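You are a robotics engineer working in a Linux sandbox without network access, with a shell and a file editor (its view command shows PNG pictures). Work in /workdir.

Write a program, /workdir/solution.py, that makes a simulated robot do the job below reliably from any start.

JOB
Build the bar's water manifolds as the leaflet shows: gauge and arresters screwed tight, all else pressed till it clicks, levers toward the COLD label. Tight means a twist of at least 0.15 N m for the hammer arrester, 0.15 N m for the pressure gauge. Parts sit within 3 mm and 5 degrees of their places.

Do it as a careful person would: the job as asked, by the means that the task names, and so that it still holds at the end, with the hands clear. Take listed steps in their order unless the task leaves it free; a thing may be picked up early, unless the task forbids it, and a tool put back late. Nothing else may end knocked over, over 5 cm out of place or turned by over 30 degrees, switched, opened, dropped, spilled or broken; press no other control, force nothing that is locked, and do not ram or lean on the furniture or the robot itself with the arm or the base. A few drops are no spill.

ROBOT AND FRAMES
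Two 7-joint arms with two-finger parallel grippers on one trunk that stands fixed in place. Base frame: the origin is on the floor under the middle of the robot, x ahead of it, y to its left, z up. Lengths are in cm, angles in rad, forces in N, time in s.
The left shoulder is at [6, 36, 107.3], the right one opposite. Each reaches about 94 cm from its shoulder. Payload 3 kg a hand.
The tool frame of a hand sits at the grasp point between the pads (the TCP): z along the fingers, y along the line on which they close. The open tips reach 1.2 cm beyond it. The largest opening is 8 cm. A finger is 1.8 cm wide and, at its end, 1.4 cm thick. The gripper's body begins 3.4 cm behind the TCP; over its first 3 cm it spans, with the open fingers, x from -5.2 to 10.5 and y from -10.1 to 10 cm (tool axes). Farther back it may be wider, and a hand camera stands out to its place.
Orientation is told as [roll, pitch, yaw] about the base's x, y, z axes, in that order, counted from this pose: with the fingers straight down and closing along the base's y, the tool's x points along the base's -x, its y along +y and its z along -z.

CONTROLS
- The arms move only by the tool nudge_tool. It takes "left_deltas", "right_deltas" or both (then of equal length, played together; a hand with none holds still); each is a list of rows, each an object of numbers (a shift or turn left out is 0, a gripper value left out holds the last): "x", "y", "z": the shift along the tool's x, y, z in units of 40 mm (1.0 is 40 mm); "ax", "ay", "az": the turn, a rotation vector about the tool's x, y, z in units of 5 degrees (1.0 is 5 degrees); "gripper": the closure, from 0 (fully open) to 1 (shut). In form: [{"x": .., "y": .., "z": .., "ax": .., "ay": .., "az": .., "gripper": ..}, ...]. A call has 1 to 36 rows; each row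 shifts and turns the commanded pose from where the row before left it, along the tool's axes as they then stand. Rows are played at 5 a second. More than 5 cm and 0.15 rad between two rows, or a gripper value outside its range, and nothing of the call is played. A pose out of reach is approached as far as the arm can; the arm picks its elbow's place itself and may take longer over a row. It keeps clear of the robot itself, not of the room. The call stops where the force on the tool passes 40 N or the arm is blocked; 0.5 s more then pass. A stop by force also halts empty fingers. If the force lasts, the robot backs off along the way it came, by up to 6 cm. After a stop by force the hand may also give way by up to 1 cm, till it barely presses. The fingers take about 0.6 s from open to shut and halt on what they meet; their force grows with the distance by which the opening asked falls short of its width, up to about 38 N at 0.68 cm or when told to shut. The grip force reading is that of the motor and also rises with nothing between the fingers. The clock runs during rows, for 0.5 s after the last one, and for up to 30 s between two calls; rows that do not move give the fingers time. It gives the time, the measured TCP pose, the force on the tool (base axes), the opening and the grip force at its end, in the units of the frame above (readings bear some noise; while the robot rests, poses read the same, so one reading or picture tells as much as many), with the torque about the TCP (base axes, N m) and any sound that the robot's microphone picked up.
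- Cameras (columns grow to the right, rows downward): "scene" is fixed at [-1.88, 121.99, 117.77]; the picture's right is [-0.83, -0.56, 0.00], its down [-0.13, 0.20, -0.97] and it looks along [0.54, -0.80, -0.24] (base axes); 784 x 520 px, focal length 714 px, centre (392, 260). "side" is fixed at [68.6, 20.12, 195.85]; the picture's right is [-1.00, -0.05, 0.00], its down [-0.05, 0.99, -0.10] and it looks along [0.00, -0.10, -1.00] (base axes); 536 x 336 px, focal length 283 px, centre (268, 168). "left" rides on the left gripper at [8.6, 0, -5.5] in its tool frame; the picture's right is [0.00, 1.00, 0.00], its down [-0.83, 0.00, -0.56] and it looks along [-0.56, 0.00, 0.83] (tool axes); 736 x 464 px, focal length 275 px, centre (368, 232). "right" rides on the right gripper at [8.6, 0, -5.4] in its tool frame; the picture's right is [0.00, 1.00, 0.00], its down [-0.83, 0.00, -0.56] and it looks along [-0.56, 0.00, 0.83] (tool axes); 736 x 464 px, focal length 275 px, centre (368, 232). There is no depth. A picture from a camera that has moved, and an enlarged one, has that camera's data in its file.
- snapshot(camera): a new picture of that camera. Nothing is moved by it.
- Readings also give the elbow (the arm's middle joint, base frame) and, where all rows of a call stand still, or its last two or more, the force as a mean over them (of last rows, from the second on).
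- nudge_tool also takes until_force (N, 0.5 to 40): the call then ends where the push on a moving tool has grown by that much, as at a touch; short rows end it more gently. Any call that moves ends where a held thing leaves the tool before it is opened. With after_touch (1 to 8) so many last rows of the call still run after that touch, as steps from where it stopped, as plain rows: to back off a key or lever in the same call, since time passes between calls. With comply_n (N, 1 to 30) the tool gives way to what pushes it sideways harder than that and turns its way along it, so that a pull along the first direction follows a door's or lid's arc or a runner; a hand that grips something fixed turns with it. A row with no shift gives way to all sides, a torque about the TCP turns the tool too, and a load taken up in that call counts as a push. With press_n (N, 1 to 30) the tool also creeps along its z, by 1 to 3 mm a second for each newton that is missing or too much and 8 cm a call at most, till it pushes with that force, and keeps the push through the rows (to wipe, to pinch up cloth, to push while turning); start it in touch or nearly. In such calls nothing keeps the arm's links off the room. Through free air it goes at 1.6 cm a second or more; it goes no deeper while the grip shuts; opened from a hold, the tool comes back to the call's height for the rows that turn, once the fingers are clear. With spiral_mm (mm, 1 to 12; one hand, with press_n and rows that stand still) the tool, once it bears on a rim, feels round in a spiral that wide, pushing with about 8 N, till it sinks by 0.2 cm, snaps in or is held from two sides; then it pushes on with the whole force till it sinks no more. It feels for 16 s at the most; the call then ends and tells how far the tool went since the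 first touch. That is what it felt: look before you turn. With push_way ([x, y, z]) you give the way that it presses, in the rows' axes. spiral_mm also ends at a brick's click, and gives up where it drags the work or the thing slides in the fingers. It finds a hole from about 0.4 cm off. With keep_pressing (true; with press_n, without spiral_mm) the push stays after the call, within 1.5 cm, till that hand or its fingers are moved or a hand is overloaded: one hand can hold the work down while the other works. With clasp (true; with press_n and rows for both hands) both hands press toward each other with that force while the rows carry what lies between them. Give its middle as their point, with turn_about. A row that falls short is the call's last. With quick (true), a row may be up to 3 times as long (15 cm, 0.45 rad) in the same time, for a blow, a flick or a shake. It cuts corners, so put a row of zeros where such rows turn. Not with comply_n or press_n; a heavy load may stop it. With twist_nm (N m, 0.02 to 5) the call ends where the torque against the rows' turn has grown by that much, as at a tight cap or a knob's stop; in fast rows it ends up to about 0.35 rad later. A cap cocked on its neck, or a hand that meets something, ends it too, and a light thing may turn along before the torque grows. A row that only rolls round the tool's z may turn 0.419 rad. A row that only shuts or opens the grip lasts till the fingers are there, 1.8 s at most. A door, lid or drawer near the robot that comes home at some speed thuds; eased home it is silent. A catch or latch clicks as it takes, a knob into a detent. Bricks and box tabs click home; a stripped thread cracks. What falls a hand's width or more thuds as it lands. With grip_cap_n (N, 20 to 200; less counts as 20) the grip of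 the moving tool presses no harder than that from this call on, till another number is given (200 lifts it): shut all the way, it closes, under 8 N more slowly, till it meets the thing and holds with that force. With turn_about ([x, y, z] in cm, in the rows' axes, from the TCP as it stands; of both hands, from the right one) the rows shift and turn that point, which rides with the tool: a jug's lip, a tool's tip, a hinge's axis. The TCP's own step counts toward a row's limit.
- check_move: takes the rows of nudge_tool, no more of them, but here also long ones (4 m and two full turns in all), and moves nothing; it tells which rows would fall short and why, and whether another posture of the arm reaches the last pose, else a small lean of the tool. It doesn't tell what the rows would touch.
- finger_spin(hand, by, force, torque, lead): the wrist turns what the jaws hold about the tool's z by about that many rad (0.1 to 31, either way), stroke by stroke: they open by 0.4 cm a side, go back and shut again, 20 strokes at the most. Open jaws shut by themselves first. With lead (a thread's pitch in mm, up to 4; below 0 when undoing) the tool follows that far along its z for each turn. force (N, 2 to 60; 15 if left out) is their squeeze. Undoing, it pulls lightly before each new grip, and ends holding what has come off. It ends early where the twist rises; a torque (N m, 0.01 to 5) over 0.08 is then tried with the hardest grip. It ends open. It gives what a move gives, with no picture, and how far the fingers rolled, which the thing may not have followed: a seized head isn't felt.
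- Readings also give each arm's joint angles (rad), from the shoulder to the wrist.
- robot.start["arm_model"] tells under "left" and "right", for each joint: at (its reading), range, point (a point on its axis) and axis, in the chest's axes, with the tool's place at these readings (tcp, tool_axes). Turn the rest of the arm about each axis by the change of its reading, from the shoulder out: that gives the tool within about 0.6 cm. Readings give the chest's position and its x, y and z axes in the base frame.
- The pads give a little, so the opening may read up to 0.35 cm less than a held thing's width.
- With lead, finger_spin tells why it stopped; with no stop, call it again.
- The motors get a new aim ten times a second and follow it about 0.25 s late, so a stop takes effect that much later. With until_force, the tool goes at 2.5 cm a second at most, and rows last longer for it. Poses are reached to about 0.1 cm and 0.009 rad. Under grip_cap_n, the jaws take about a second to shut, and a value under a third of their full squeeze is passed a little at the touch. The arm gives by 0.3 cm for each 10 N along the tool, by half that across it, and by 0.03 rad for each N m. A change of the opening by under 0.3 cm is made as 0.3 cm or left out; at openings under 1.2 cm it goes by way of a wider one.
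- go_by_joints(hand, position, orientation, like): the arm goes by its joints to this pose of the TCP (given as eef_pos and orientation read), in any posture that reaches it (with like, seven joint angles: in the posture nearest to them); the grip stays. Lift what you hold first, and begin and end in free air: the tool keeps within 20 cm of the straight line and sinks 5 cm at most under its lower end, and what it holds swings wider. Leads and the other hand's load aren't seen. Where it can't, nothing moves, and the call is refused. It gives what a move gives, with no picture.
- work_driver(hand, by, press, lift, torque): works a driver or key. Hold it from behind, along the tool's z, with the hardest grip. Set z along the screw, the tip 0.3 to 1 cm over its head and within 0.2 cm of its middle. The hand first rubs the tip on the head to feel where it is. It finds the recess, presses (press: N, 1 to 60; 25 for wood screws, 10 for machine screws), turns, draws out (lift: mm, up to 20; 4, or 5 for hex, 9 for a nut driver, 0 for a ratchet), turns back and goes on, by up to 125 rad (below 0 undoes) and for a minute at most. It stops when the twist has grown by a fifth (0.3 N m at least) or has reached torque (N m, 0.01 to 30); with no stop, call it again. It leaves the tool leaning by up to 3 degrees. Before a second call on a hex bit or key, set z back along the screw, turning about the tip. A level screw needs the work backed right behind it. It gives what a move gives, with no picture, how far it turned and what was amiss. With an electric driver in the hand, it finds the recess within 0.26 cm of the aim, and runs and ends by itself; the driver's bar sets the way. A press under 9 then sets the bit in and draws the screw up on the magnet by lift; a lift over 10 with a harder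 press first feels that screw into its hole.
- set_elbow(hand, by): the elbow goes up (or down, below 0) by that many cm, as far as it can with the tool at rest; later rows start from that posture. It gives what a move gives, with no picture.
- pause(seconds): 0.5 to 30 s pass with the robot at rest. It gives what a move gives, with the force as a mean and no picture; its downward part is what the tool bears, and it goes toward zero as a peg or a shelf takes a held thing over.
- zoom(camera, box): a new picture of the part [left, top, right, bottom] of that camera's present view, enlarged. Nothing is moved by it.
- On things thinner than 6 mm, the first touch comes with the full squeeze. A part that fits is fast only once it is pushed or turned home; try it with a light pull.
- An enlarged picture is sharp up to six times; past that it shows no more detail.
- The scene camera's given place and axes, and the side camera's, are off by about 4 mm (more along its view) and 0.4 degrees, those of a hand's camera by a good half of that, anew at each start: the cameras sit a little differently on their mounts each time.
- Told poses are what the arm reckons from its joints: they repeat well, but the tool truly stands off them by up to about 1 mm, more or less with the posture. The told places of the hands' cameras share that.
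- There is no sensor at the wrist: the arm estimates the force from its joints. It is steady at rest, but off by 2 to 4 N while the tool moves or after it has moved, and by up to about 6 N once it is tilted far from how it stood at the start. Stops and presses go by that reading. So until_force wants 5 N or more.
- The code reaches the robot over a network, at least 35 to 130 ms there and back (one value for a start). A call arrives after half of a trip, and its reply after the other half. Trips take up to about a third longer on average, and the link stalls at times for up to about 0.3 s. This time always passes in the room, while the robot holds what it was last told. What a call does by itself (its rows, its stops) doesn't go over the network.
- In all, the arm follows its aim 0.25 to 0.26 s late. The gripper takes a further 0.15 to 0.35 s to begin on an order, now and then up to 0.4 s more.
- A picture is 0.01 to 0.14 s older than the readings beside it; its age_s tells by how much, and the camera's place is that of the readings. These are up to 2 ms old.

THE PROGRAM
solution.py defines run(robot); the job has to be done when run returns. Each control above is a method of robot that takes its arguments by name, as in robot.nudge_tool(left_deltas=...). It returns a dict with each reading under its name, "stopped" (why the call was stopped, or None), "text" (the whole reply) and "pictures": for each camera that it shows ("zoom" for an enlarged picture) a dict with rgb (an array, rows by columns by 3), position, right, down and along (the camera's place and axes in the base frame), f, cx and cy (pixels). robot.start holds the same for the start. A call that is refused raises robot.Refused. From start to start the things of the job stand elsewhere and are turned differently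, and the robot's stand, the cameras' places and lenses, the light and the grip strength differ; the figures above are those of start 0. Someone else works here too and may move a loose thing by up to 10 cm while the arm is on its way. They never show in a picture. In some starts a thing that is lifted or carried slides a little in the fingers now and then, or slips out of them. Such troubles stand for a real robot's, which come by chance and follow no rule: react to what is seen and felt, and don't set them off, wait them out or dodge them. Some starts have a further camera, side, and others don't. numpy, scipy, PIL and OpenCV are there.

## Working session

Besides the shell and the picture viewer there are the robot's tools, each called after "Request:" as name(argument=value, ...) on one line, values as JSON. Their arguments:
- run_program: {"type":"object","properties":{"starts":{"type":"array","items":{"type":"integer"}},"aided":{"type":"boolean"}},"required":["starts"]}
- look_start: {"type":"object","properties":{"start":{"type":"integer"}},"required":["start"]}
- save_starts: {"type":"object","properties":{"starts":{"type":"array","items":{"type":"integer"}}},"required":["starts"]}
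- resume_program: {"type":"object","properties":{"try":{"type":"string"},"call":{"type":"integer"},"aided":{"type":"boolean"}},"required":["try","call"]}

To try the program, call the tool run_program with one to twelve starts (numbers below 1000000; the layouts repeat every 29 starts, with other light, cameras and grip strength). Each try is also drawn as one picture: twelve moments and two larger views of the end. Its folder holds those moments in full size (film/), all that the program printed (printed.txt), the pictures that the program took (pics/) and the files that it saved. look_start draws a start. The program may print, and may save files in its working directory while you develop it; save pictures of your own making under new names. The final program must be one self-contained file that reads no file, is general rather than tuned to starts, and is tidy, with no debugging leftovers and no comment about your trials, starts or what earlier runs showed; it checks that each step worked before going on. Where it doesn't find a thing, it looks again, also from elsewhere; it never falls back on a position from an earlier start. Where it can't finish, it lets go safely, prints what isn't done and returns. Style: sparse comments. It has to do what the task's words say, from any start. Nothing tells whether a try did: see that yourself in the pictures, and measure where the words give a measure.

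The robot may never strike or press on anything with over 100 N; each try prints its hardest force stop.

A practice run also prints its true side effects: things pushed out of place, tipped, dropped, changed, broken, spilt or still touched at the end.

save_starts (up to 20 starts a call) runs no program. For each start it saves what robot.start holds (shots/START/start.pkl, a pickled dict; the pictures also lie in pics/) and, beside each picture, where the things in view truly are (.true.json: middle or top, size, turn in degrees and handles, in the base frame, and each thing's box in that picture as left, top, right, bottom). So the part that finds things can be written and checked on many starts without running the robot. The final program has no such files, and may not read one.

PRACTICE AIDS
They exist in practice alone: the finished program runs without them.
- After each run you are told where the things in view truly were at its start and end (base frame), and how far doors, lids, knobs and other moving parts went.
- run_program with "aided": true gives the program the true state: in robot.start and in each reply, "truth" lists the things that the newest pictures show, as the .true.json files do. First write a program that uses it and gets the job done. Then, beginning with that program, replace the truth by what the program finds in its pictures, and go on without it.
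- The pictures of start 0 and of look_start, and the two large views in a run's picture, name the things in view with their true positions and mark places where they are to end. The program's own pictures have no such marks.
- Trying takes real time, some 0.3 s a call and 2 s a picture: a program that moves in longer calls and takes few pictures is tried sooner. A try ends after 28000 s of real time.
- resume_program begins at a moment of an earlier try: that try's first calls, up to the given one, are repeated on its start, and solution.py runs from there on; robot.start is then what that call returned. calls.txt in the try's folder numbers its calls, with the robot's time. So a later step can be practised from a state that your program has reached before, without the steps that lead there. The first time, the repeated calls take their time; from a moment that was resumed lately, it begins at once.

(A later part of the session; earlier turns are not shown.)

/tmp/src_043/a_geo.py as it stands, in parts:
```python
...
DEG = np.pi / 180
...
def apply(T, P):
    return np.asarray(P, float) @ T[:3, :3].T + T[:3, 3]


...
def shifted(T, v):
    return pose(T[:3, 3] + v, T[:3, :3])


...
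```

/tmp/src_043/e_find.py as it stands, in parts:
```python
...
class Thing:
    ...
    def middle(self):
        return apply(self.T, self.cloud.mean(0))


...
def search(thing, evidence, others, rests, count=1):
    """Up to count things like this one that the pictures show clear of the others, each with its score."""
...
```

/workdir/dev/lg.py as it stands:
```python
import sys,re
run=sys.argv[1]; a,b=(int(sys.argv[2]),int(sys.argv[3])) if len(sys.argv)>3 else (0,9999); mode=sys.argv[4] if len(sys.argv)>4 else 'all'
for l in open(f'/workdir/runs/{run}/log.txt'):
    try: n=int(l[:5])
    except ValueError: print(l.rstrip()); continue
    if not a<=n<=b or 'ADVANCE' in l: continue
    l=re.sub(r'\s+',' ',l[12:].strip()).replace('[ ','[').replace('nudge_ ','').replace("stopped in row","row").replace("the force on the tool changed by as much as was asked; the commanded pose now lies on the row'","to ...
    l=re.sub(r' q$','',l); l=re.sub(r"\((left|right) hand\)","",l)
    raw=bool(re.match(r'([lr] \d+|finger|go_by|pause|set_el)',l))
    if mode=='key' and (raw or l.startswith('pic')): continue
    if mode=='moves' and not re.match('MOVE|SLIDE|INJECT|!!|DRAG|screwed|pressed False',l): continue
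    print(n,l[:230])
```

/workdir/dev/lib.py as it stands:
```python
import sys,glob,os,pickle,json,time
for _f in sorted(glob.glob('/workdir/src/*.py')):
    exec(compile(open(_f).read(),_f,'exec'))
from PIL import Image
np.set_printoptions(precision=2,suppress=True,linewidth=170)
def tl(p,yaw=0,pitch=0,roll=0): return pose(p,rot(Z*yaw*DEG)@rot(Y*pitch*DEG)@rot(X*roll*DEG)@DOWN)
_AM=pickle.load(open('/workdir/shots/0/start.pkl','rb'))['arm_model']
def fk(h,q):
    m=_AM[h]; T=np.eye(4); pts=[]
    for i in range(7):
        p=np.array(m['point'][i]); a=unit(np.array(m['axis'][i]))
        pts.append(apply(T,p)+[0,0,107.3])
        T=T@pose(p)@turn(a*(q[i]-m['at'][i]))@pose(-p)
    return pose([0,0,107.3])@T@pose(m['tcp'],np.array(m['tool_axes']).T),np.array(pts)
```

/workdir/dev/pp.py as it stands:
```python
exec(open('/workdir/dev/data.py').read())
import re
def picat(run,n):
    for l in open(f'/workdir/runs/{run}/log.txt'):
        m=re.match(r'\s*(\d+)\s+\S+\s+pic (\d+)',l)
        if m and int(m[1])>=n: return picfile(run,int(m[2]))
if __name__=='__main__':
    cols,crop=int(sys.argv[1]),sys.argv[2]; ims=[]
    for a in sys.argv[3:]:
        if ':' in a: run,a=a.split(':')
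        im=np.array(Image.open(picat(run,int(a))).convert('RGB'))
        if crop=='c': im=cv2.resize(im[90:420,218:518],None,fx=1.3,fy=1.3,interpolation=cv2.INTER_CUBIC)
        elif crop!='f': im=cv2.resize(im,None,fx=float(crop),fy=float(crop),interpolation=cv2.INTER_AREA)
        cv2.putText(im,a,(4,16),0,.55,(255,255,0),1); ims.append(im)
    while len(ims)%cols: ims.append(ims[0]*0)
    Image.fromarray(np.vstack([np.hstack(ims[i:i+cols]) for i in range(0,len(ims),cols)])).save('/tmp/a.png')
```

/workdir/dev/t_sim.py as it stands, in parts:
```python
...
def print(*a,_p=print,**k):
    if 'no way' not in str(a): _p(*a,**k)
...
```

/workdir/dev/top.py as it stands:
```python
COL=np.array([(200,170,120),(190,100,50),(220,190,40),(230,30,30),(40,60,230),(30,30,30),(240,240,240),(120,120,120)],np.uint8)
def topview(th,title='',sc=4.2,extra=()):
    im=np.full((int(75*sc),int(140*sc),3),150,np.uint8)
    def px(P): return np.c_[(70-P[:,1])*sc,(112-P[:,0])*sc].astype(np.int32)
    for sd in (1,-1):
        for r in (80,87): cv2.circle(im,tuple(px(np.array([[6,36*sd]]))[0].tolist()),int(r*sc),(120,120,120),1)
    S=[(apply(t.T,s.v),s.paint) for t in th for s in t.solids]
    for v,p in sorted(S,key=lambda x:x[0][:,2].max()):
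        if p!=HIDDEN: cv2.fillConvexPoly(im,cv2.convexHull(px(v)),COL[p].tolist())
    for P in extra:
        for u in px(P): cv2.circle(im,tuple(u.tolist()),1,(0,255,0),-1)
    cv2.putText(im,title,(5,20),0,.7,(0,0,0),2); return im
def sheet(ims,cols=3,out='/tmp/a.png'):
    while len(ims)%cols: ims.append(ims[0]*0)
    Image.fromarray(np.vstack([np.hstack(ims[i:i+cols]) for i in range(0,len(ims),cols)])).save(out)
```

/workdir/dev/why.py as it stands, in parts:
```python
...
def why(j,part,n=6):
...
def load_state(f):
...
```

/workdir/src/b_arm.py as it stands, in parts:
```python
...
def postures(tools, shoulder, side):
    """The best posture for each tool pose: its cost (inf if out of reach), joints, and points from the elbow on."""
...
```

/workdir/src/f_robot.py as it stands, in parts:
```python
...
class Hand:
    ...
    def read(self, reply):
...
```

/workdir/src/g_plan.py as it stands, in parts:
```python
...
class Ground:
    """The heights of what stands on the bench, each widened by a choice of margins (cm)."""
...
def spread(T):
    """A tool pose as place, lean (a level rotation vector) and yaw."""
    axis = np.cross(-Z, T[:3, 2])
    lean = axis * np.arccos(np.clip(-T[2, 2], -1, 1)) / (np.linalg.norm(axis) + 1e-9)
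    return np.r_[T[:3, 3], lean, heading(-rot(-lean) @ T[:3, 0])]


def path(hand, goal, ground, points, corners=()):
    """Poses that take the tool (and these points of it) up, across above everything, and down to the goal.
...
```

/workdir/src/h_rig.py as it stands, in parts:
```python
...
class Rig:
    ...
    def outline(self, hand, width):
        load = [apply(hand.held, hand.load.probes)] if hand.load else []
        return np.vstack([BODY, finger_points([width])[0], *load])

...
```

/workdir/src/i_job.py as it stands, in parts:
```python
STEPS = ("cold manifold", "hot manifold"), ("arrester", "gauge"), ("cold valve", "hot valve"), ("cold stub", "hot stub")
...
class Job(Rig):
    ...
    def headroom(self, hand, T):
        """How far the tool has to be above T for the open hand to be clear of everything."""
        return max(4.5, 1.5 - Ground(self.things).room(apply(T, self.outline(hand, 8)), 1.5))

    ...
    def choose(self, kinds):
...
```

```bash
cd /workdir; python dev/lg.py 047_start137 210 236 all | cut -c1-220 | grep -v " pic \|in hand\|locate"; echo; python dev/lg.py 047_start121 128 160 all | cut -c1-200 | grep -v " pic "
```

```text
210 r 1 [66.04, -36.02, 81.37] F [0.8, -0.9, -2.1] w 2.54
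211 r 1 [66.02, -36.03, 82.14] F [1.4, 0.5, -0.8] w 2.5
212 r 18 [57.94, -5.57, 89.81] F [-0.2, -0.4, 3.3] w 2.47 q [0.29 0.4 0.25 2.02 -0.14 0.74 -0.55]
214 r 2 [57.76, -5.35, 90.78] F [0.5, -1.1, -1.9] w 2.47
216 r 4 {uf: 10} [57.83, -5.26, 90.01] F [0.9, -0.8, -0.2] w 2.47
217 r 13 {uf: 6} [57.88, -5.2, 89.82] F [0.9, -0.5, 1.0] w 2.47 q [0.3 0.4 0.25 2.02 -0.14 0.74 -0.51] STOP row 4 : touchs line, as far along as t
217 lower: height 1.63
218 r 3 {'press_n': 9, 'push_way': [0.0, 0.0, 1.0], 'spiral_mm': 4} [58.06, -5.27, 89.19] F [0.1, 0.1, 0.8] w 2.47 q {'the right tool went since the first touch': [0.2, -0.08, -0.62]} STOP row 3 : it sank and bears again
219 r 2 [58.11, -5.28, 91.45] F [0.2, 1.7, -12.9] w 2.47
220 r 2 [57.85, -5.42, 91.09] F [0.0, -1.1, -9.1] w 2.47
222 r 2 [58.21, -4.79, 90.95] F [-0.3, -2.0, -8.7] w 2.47
224 r 2 [58.37, -4.5, 91.01] F [-0.2, -2.2, -9.7] w 2.47
226 r 2 [58.47, -3.96, 91.03] F [0.8, -2.0, -10.5] w 2.47
227 !! the arrester sits askew in the fingers
228 r 17 [63.47, -22.13, 88.6] F [-0.1, -2.9, -6.8] w 2.5 q [0.06 0.39 0.18 2.06 -0.09 0.7 -0.81] STOP row 10 : the force on the tool passed its limit at 40 N (the readings are from after the stop); the commanded pose is
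228 !! the right hand met something on its way
229 r 9 [66.6, -32.89, 88.38] F [-0.6, -3.9, -5.3] w 2.5 q [-0.1 0.43 0.15 2. -0.07 0.72 -1.06] STOP row 7 : the force on the tool passed its limit at 54 N (the readings are from after the stop); the commanded pose is no
229 !! the right hand met something on its way
230 r 4 [66.75, -32.9, 88.34] F [-2.5, 2.1, -5.4] w 2.5 q STOP row 3 : the force on the tool passed its limit at 48 N (the readings are from after the stop); the commanded pose is now the me
230 !! the right hand met something on its way
231 r 4 [66.93, -33.18, 88.37] F [-0.4, -3.3, -3.6] w 2.5 q STOP row 3 : the force on the tool passed its limit at 54 N (the readings are from after the stop); the commanded pose is now the me
232 r 36 {uf: 6} [66.92, -33.18, 88.38] F [1.0, -2.6, -7.5] w 2.5 q [-0.11 0.44 0.16 1.99 -0.06 0.72 -1.09] STOP row 2 : touchs line, as far along as t
233 r 1 [66.94, -33.19, 88.41] F [0.2, -0.3, 0.2] w 4.01
234 r 3 [66.85, -33.05, 92.87] F [0.8, -0.6, -2.6] w 4.01
235 r 19 [72.85, -33.64, 91.02] F [-0.7, -0.8, 0.6] w 7.99 q [-0.36 0.59 0.45 1.72 -0.32 0.91 -2.92]

128 r 4 [65.97, -33.9, 85.57] F [-2.2, -3.1, -1.4] w 8.0
129 set_el r 0 {'by': 3.164702603762578} [66.0, -33.9, 85.6] F [-2.3, -2.0, 0.5] w 8.0 q [-0.34 0.5 0.38 2.02 -0.29 0.69 -2.65]
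130 locate arrester [1.16] [65.97 -34.13 78.12] moved [-0.03 -0.17 0. ] 0.0 TRUE [0.03 0.13 0. ] tilt 0/0
131 r 4 [66.02, -33.94, 84.6] F [-1.1, -2.1, -0.3] w 4.0
132 r 9 {uf: 9} [66.02, -34.0, 80.51] F [-1.9, -0.6, 1.5] w 4.0 q [-0.31 0.6 0.34 2. -0.35 0.58 -2.61]
133 r 1 [66.02, -34.0, 80.5] F [-1.9, -0.7, 1.5] w 2.53
134 r 1 [66.04, -34.01, 81.34] F [-1.1, -1.1, -0.5] w 2.59
135 r 1 [66.03, -34.07, 82.05] F [-1.1, -1.5, -2.8] w 2.5
136 r 19 [54.26, -2.71, 89.81] F [-2.9, -2.2, -0.1] w 2.5 q [0.09 0.4 0.53 2.08 -0.29 0.74 -2. ]
137 in hand 0.44x108 0.49x120 0.42x121 0.45x117 0.54x104 0.56x108 0.58x114 0.55x114 0.51x103 0.55x112 0.60x113 0.55x110 0.28x95 0.37x105 0.38x108 0.35x105 0.45x104 0.54x112 0.59x113 0.57x113 [0.44 -0.
137 locate board [1.12] [55.75 10.06 76.38] moved [-0.04 0.05 0. ] 0.3 TRUE [-0.06 0.08 0.05] tilt 0/0
138 r 2 [53.9, -2.33, 89.8] F [-2.9, -2.0, -1.4] w 2.5
139 in hand 0.37x108 0.44x122 0.44x126 0.43x116 0.46x105 0.54x110 0.51x115 0.51x114 0.48x103 0.55x113 0.56x115 0.52x112 0.30x102 0.32x111 0.23x112 0.27x109 0.43x110 0.43x116 0.59x116 0.57x114 [0.02 -0
139 locate board [1.13] [55.76 10.01 76.38] moved [0. -0.05 0. ] 0.0 TRUE [-0.06 0.13 0.05] tilt 0/0
140 r 4 {uf: 10} [53.89, -2.29, 89.02] F [-0.3, -1.8, 0.4] w 2.5 q STOP row 4 : touchs line, as far along as t
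140 lower: height 2.01
141 r 2 [53.87, -2.31, 91.46] F [-1.7, -0.5, -2.1] w 2.5
142 r 2 [53.79, -2.48, 89.82] F [-0.9, -2.0, -0.9] w 2.5
143 in hand 0.45x110 0.51x124 0.48x123 0.42x118 0.51x105 0.53x112 0.59x115 0.54x113 [-0.04 -0.01 0. ] [-0.28 -0. -1.1 ] TRUE [-0.33 0.26 -0.72] tilt 1/0
143 locate board [1.13] [55.73 10.07 76.38] moved [-0.02 0.05 0. ] 0.0 TRUE [-0.04 0.07 0.05] tilt 0/0
144 r 5 {uf: 10} [53.96, -2.32, 89.02] F [-2.6, -1.9, 4.0] w 2.5
145 r 14 {uf: 6} [53.97, -2.32, 89.03] F [-1.0, -0.6, 0.0] w 2.5 q [0.1 0.42 0.52 2.07 -0.3 0.73 -1.96] STOP row 3 : touchs line, as far along as t
145 lower: height 2.01
146 r 2 [53.96, -2.32, 91.48] F [-1.8, -1.6, -1.6] w 2.5
147 r 2 [53.75, -2.51, 89.83] F [-1.2, -1.4, -1.3] w 2.5
148 in hand 0.45x113 0.44x123 0.43x121 0.38x119 0.49x104 0.55x114 0.50x115 0.53x111 0.47x106 0.50x114 0.55x117 0.52x113 0.30x99 0.36x108 0.30x114 0.28x107 0.40x113 0.39x122 0.54x115 0.51x114 [0.03 -0.
148 locate board [1.13] [55.73 10.08 76.38] moved [0. 0.01 0. ] 0.0 TRUE [-0.04 0.07 0.05] tilt 0/0
149 r 5 {uf: 10} [53.94, -2.27, 89.01] F [-3.6, -4.3, 4.2] w 2.5
150 r 14 {uf: 6} [53.95, -2.27, 89.01] F [-1.3, -3.6, 0.1] w 2.5 q [0.1 0.42 0.52 2.07 -0.3 0.73 -1.95] STOP row 3 : touchs line, as far along as t
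150 lower: height 1.99
151 r 2 [53.92, -2.33, 91.54] F [-2.8, -1.4, -3.5] w 2.5
151 !! the arrester does not enter its seat
152 r 20 [65.7, -33.89, 82.16] F [-1.9, -1.3, -0.8] w 2.5 q [-0.35 0.57 0.39 2.03 -0.36 0.61 -2.58]
153 in hand 0.54x115 0.63x129 0.63x128 0.53x124 0.68x109 0.79x120 0.84x120 0.75x116 [0. -0.02 0. ] [-0.33 0. -1.92] TRUE [-0.37 0.21 -0.71] tilt 0/0
154 r 4 {uf: 10} [65.66, -33.77, 81.33] F [-1.0, -0.3, 3.2] w 2.5
155 r 7 {uf: 5} [65.65, -33.77, 81.33] F [-0.4, 0.0, 1.6] w 2.5 q STOP row 3 : touchs line, as far along as t
155 lower: height 0.71
155 !! something is in the way under the arrester
156 r 2 [65.5, -33.94, 82.11] F [-1.4, -0.6, -0.6] w 2.5
157 in hand 0.43x117 0.55x128 0.53x128 0.53x125 0.62x107 0.71x120 0.79x121 0.61x118 [-0.43 -0.02 0.69] [-0.29 -0.02 1.22] TRUE [0.03 0.14 -0. ] tilt 1/1
158 r 2 [66.08, -33.89, 82.75] F [-2.7, -2.4, -1.5] w 2.5
159 in hand 0.66x109 0.76x124 0.83x120 0.73x118 [-0.01 -0.01 0. ] [-0.17 -0.01 1.39] TRUE [-0.01 0.16 -0.06] tilt 0/0
160 r 4 {uf: 10} [66.05, -33.92, 81.94] F [-1.8, -2.3, -2.0] w 2.5
```

```bash
cd /workdir; grep -E "^ ?144 " runs/047_start117/log.txt | head -2 | cut -c1-500; cat > /tmp/q.py <<'E'
import sys; sys.argv=sys.argv[:1]
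exec(open('/workdir/dev/why.py').read().split("if __name__")[0])
j=load_state('/workdir/runs/047_start117/state_143.pkl')
h=j.hands[1]; q0=np.array([0.61,0.38,0.08,2.1,-0.05,0.66,-2.18])
m=j.choose(STEPS[1]); print(m.hand.name,m.grasp[:3,3],m.cost)
T,p=fk('right',[1.45,1.13,-1.07,1.9,0.4,0.48,-1.93]); print(T[:3,3],spread(T)[3:]); print(p[3:])
A=fk('right',q0)[0]; A[:3,3]=[50.95,0.6,91.51]
h.aim=h.pose=A; h.joints=q0; h.held=np.eye(4)
goal=shifted(m.grasp,Z*(j.headroom(h,m.grasp)+.5)); g=Ground(j.things)
W=np.array(path(h,goal,g,j.outline(h,8)))
c,q,b=postures(W,h.shoulder,h.side)
for T,c_,q_,b_ in zip(W,c,q,b): print(T[:3,3].round(1),spread(T)[[3,4,6]].round(2),'%.2f'%c_,q_.round(2),b_[7].round(0))
print([(t.kind,t.middle().round(0).tolist(),apply(t.T,t.cloud)[:,2].max().round(1)) for t in j.things if t.family in('rack','board','arrester','gauge')])
E
python /tmp/q.py
```

```text
 144  534.8       nudge_ r 29  [68.57, -12.27, 85.25] F [0.3, 1.1, 1.4] w 7.94 q [ 1.45  1.13 -1.07  1.9   0.4   0.48 -1.93]  {'the right forearm leant on something, up to 28 N': ''} STOP stopped in row 29 (right hand): the force on the tool passed its limit at 108 N (the readings are from after the stop); the commanded pose is now the 
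 144  534.8 !! the right hand met something on its way
right [ 68.43 -12.38  75.71] 5.127923984819255
[ 68.54 -12.72  85.02] [-0.52 -0.52  0.    2.36]
[[ 16.84  -6.83 117.2 ]
 [ 51.26  -7.16  98.29]
 [ 51.26  -7.16  98.29]
 [ 63.78  -7.99  92.44]]
[51.   0.6 92. ] [ 0.  -0.   2.9] 0.00 [ 0.61  0.29  0.07  2.1  -0.03  0.74 -2.2 ] [ 44.  -5. 113.]
[51.   0.6 92. ] [ 0.  -0.   2.9] 0.00 [ 0.61  0.29  0.07  2.1  -0.03  0.74 -2.2 ] [ 44.  -5. 113.]
[53.1 -1.  92. ] [-0.06 -0.07  2.84] 0.00 [ 0.71  0.31 -0.06  2.09 -0.11  0.74 -2.1 ] [ 45.  -6. 113.]
[55.3 -2.6 92. ] [-0.13 -0.13  2.77] 0.02 [ 0.8   0.33 -0.18  2.07 -0.19  0.73 -2.  ] [ 46.  -6. 112.]
[57.5 -4.3 92. ] [-0.19 -0.2   2.7 ] 0.04 [ 0.74  0.35 -0.14  2.04 -0.33  0.73 -1.85] [ 48.  -7. 112.]
[59.7 -5.9 92. ] [-0.26 -0.26  2.63] 0.07 [ 0.83  0.38 -0.26  2.02 -0.4   0.72 -1.75] [ 49.  -7. 112.]
[61.9 -7.5 92. ] [-0.32 -0.33  2.57] 0.11 [ 0.77  0.4  -0.23  1.99 -0.55  0.73 -1.6 ] [ 50.  -8. 111.]
[64.1 -9.1 92. ] [-0.39 -0.39  2.5 ] 0.16 [ 0.71  0.43 -0.19  1.95 -0.7   0.74 -1.45] [ 52.  -9. 111.]
[ 66.2 -10.8  92. ] [-0.45 -0.46  2.43] 0.22 [ 0.79  0.48 -0.32  1.92 -0.75  0.73 -1.35] [ 53.  -9. 110.]
[ 68.4 -12.4  92. ] [-0.52 -0.52  2.36] 0.28 [ 0.73  0.51 -0.28  1.87 -0.89  0.75 -1.2 ] [ 55. -10. 110.]
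[ 68.4 -12.4  92. ] [-0.52 -0.52  2.36] 0.28 [ 0.73  0.51 -0.28  1.87 -0.89  0.75 -1.2 ] [ 55. -10. 110.]
[ 68.4 -12.4  80.7] [-0.52 -0.52  2.36] 0.37 [ 0.64  0.73 -0.19  1.8  -1.04  0.68 -1.  ] [ 56. -10.  99.]
[ 68.4 -12.4  80.7] [-0.52 -0.52  2.36] 0.37 [ 0.64  0.73 -0.19  1.8  -1.04  0.68 -1.  ] [ 56. -10.  99.]
[('rack', [81.0, -19.0, 76.0], np.float64(77.0)), ('arrester', [69.0, -13.0, 75.0], np.float64(76.6)), ('board', [54.0, 13.0, 77.0], np.float64(88.6))]
```

```bash
cd /workdir; cat > dev/liftf.py <<'E'
import sys,glob,re,numpy as np,collections
D=collections.defaultdict(list)
for g in sys.argv[1:]:
  for f in sorted(glob.glob('/workdir/runs/'+g+'/log.txt')):
    cur=None; pz=None; seat=False
    for l in open(f):
        m=re.search(r' MOVE \w+ (.*?) \[.*lean (\d+)>',l)
        if m: cur=(m[1].split()[-1],'lean' if int(m[2])>20 else 'vert'); seat=False
        if ' SLIDE ' in l: cur=None
        if 'entered' in l: seat=True
        m=re.search(r'nudge_ [lr] (\d+) +(\{.*?\})? *\[([^\]]*)\] F \[([^\]]*)\] w ([\d.]+)',l)
        if m:
            z=float(m[3].split(',')[2]); fz=float(m[4].split(',')[2])
            if cur and m[1]=='1' and not m[2] and pz is not None and 0.55<z-pz<1.0: D[cur+('seat' if seat else 'take',)].append((fz,f.split('/')[-2],int(l[:4])))
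            pz=z
for k,v in sorted(D.items()):
    v.sort(); a=np.array([x[0] for x in v]); print(k,len(v),np.percentile(a,[1,10,50]).round(1),v[:3])
E
python dev/liftf.py '03[56]*' '04[23567]*'; cat > dev/sag.py <<'E'
exec(open('/workdir/dev/lib.py').read())
import re
R=[]
for g in sys.argv[1:]:
  for f in sorted(glob.glob('/workdir/runs/'+g+'/log.txt')):
    for l in open(f):
        m=re.search(r'^\s*(\d+) .* nudge_ ([lr]) (\d+) .* q \[([^\]]*)\]',l)
        if not m: continue
        h='left' if m[2]=='l' else 'right'; s=1 if h=='left' else -1
        q=np.array(m[4].split(),float); T,p=fk(h,q)
        c,qq,b=postures(T[None],np.array([6,36*s,107.3]),s)
        if c[0]<np.inf: R.append((np.arccos(-T[2,2])/DEG,b[0,0,2]-p[3][2],np.linalg.norm(b[0,7]-p[4]),b[0,7,2]-p[4][2],f.split('/')[-2],m[1]))
A=np.array([r[:4] for r in R])
for lo,hi in (0,5),(5,20),(20,35),(35,50),(50,90):
    a=A[(A[:,0]>=lo)&(A[:,0]<hi)]; print(lo,hi,len(a),'elbow sag',np.percentile(a[:,1],[50,95,99,100]).round(1),'wrist off',np.percentile(a[:,2],[50,95,99,100]).round(1),'wrist sag',np.percentile(a[:,3],[50,95,99,100]).round(1))
for r in sorted(R,key=lambda r:-r[3])[:5]: print(np.round(r[:4],1),r[4:])
E
python dev/sag.py '04[567]*'
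```

```text
('arrester', 'lean', 'take') 348 [-4.7 -2.9 -1.5] [(-5.5, '046_start109', 38), (-5.5, '046_start109', 39), (-4.9, '045_start82', 139)]
('arrester', 'vert', 'take') 449 [-3.7 -2.9 -1.5] [(-4.6, '043_start86', 133), (-4.3, '043_start86', 175), (-4.1, '045_start96', 212)]
('gauge', 'lean', 'take') 10 [-2.6 -2.  -1.1] [(-2.7, '047_start114', 153), (-1.9, '043_start81', 39), (-1.8, '046_start113', 217)]
('gauge', 'vert', 'take') 180 [-3.6 -2.6 -1.4] [(-4.3, '043_start86', 205), (-3.7, '045_start95', 104), (-3.6, '043_start87', 143)]
('manifold', 'lean', 'take') 199 [-6.9 -5.3 -3.5] [(-9.7, '047_start117', 54), (-9.0, '047_start117', 53), (-6.9, '043_start82', 55)]
('manifold', 'vert', 'seat') 93 [-6.3 -5.6 -4.2] [(-6.3, '036_start58', 48), (-6.3, '036_start67', 105), (-6.1, '047_start122', 52)]
('manifold', 'vert', 'take') 391 [-6.4 -5.3 -4. ] [(-8.8, '036_start69', 68), (-7.7, '042_start70', 37), (-6.5, '036_start61', 54)]
('stub', 'lean', 'take') 40 [-4.5 -3.4 -1.2] [(-4.5, '046_start104', 475), (-4.4, '045_start98', 566), (-3.8, '045_start98', 567)]
('stub', 'vert', 'take') 1013 [-3.6 -2.3 -0.8] [(-4.8, '043_start86', 490), (-4.3, '036_start65', 460), (-4.0, '046_start104', 382)]
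('valve', 'lean', 'take') 981 [-6.1 -3.6 -1.7] [(-8.3, '036_start69', 286), (-7.8, '047_start117', 242), (-7.7, '047_start117', 314)]
('valve', 'vert', 'seat') 35 [-4.4 -3.1 -1.6] [(-4.5, '045_start95', 354), (-4.1, '047_start118', 307), (-3.4, '047_start118', 308)]
('valve', 'vert', 'take') 1484 [-4.6 -3.3 -1.8] [(-6.1, '036_start69', 332), (-5.6, '047_start122', 269), (-5.4, '036_start60', 308)]
0 5 3438 elbow sag [ 0.1  1.1  2.1 10.1] wrist off [0.7 2.4 3.3 5.1] wrist sag [0.  0.  0.  0.1]
5 20 360 elbow sag [0.2 1.7 2.8 5.5] wrist off [ 1.   3.1  9.6 14.7] wrist sag [-0.   0.3  0.6  0.9]
20 35 504 elbow sag [0.3 1.8 3.3 5. ] wrist off [ 1.4  7.  12.4 14.4] wrist sag [-0.   0.5  1.4  2.2]
35 50 652 elbow sag [ 0.1  2.8  6.5 19.8] wrist off [ 0.7  6.9 14.8 17.5] wrist sag [-0.   0.8  2.1  7.3]
50 90 202 elbow sag [ 0.5  5.5 16.4 24. ] wrist off [ 0.8  4.7 17.4 17.5] wrist sag [0.2 2.1 6.6 8.4]
[54.3 24.  11.   8.4] ('046_start109', '183')
[48.2 19.8 10.3  7.3] ('047_start123', '310')
[60.2 17.8  8.5  7.1] ('047_start118', '72')
[59.9 16.5  8.   6.6] ('045_start94', '113')
[60.1 15.7  7.7  6.3] ('047_start123', '116')/workdir/dev/sag.py:12: RuntimeWarning: invalid value encountered in arccos
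  if c[0]<np.inf: R.append((np.arccos(-T[2,2])/DEG,b[0,0,2]-p[3][2],np.linalg.norm(b[0,7]-p[4]),b[0,7,2]-p[4][2],f.split('/')[-2],m[1]))
```

```bash
cd /workdir; python dev/lg.py 047_start114 118 150 all | cut -c1-210 | grep -v " pic "; python dev/pp.py 3 0.55 047_start114:122 047_start114:129 047_start114:135 >/dev/null
```

```text
118 r 3 [73.9, -10.52, 85.37] F [-0.2, -1.2, -0.8] w 3.07
118 MOVE right gauge [56.67 -26.83 76.25] -> [65.99 7.17 80.4 ] lean 0>0 skew 0 cost 0.0
119 r 10 [56.72, -26.85, 81.89] F [-2.1, -1.9, 1.1] w 7.97 q [0.35 0.37 -0.16 2.33 0.13 0.45 -0.14]
120 locate gauge [1.09] [56.57 -26.81 76.25] moved [-0.1 0.02 0. ] 0.0 TRUE none
121 r 4 [56.62, -26.79, 80.95] F [-1.7, -0.7, 0.7] w 5.95
122 r 9 {uf: 9} [56.58, -26.84, 76.84] F [-0.7, -1.2, 1.2] w 5.95 q [0.32 0.5 -0.12 2.31 0.17 0.33 -0.17]
123 r 1 [56.59, -26.84, 76.86] F [-0.6, -1.3, 1.3] w 4.5
124 r 1 [56.58, -26.81, 77.6] F [-0.2, -2.0, -0.2] w 4.5
125 r 1 [56.58, -26.82, 78.35] F [0.3, 0.0, -3.0] w 4.5
126 r 21 [65.83, 7.14, 86.09] F [-1.5, -0.6, -3.1] w 4.46 q [0.69 0.83 -0.09 1.37 0.08 0.94 0.32]
127 in hand 0.19x87 0.41x116 0.40x115 0.36x113 0.19x74 0.39x118 0.39x121 0.67x62 [0.4 -0. -0.4] [-4.28 28.29 5.15] TRUE none
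127 locate board [1.1] [69.77 -5.56 76.13] moved [-0.02 -0.02 0. ] 0.0 TRUE [0.07 0.05 0.05] tilt 0/0
128 r 6 [66.52, 7.38, 85.99] F [-1.5, -2.8, -0.7] w 4.46
129 !! the gauge does not sit in the right hand as it should
130 r 28 [57.56, -30.07, 78.28] F [-0.3, 0.4, -2.5] w 4.43 q [-0.41 0.73 0.52 1.9 -0.27 1.12 -2.96]
131 !! the gauge does not sit in the right hand as it should
132 r 10 [55.66, -25.74, 78.25] F [-0.4, 0.9, -2.6] w 4.4 q [-0.42 0.65 0.53 2.07 -0.01 0.89 -2.63]
133 !! the gauge does not sit in the right hand as it should
134 r 10 [57.49, -30.09, 78.22] F [0.2, -0.2, -1.1] w 4.4 q [-0.4 0.73 0.51 1.9 -0.26 1.12 -2.96]
135 !! the gauge does not sit in the right hand as it should
136 r 17 [57.8, -53.75, 78.21] F [-0.4, -2.3, -1.4] w 4.4 q [-0.7 0.74 0.36 1.78 -0.12 1.14 -3. ]
137 r 11 {uf: 6} [57.83, -53.76, 78.14] F [-1.1, -1.8, -1.1] w 4.4 q [-0.7 0.75 0.36 1.78 -0.12 1.14 -3. ] STOP row 2 : touchs line, as far along as t
138 r 1 [57.82, -53.77, 78.14] F [-1.5, -1.6, -0.6] w 5.92
139 r 3 [57.78, -53.72, 82.61] F [-1.2, 0.0, -0.8] w 5.92
140 r 10 [61.32, -59.19, 90.99] F [-0.4, -0.2, -1.3] w 8.0 q [-0.65 0.37 0.27 2.02 -0.14 0.76 -2.41]
142 r 14 [53.2, -57.14, 91.01] F [0.7, -1.9, -0.3] w 8.0 q [-0.48 0.16 0.06 2.33 -0.02 0.66 -0.93]
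144 r 18 [58.33, -47.98, 90.99] F [-1.7, -1.1, -2.2] w 8.0 q [-0.15 0.21 -0.08 2.26 0.02 0.68 1.33]
145 locate gauge [0.23, 0.55, 0.63, 0.43, 0.46, 0.9, 0.93, 0.89, 0.9] STRAY [58.22 -55.01 76.23] moved [-1.7 0.55 0.79] 88.8 TRUE none
145 MOVE right gauge [58.22 -55.01 76.23] -> [58. -52. 74.] lean 35>54 skew 0 cost 3.6
146 r 36 [58.74, -55.45, 81.26] F [-0.4, -2.3, -2.1] w 8.0 q [-0.82 0.81 0.48 1.63 -0.13 1.35 -2.69]
147 r 1 [58.74, -55.45, 81.27] F [-0.7, -2.1, -1.6] w 8.0
148 locate gauge [0.75] STRAY [58.23 -55.07 76.23] moved [0. -0.06 0. ] 0.0 TRUE none
149 r 4 [58.78, -55.59, 80.22] F [-0.5, -1.7, -1.8] w 6.01
150 r 9 {uf: 9} [58.81, -55.52, 76.25] F [-0.1, -0.7, 0.0] w 6.01 q [-0.8 0.91 0.46 1.6 -0.16 1.28 -2.69]
```

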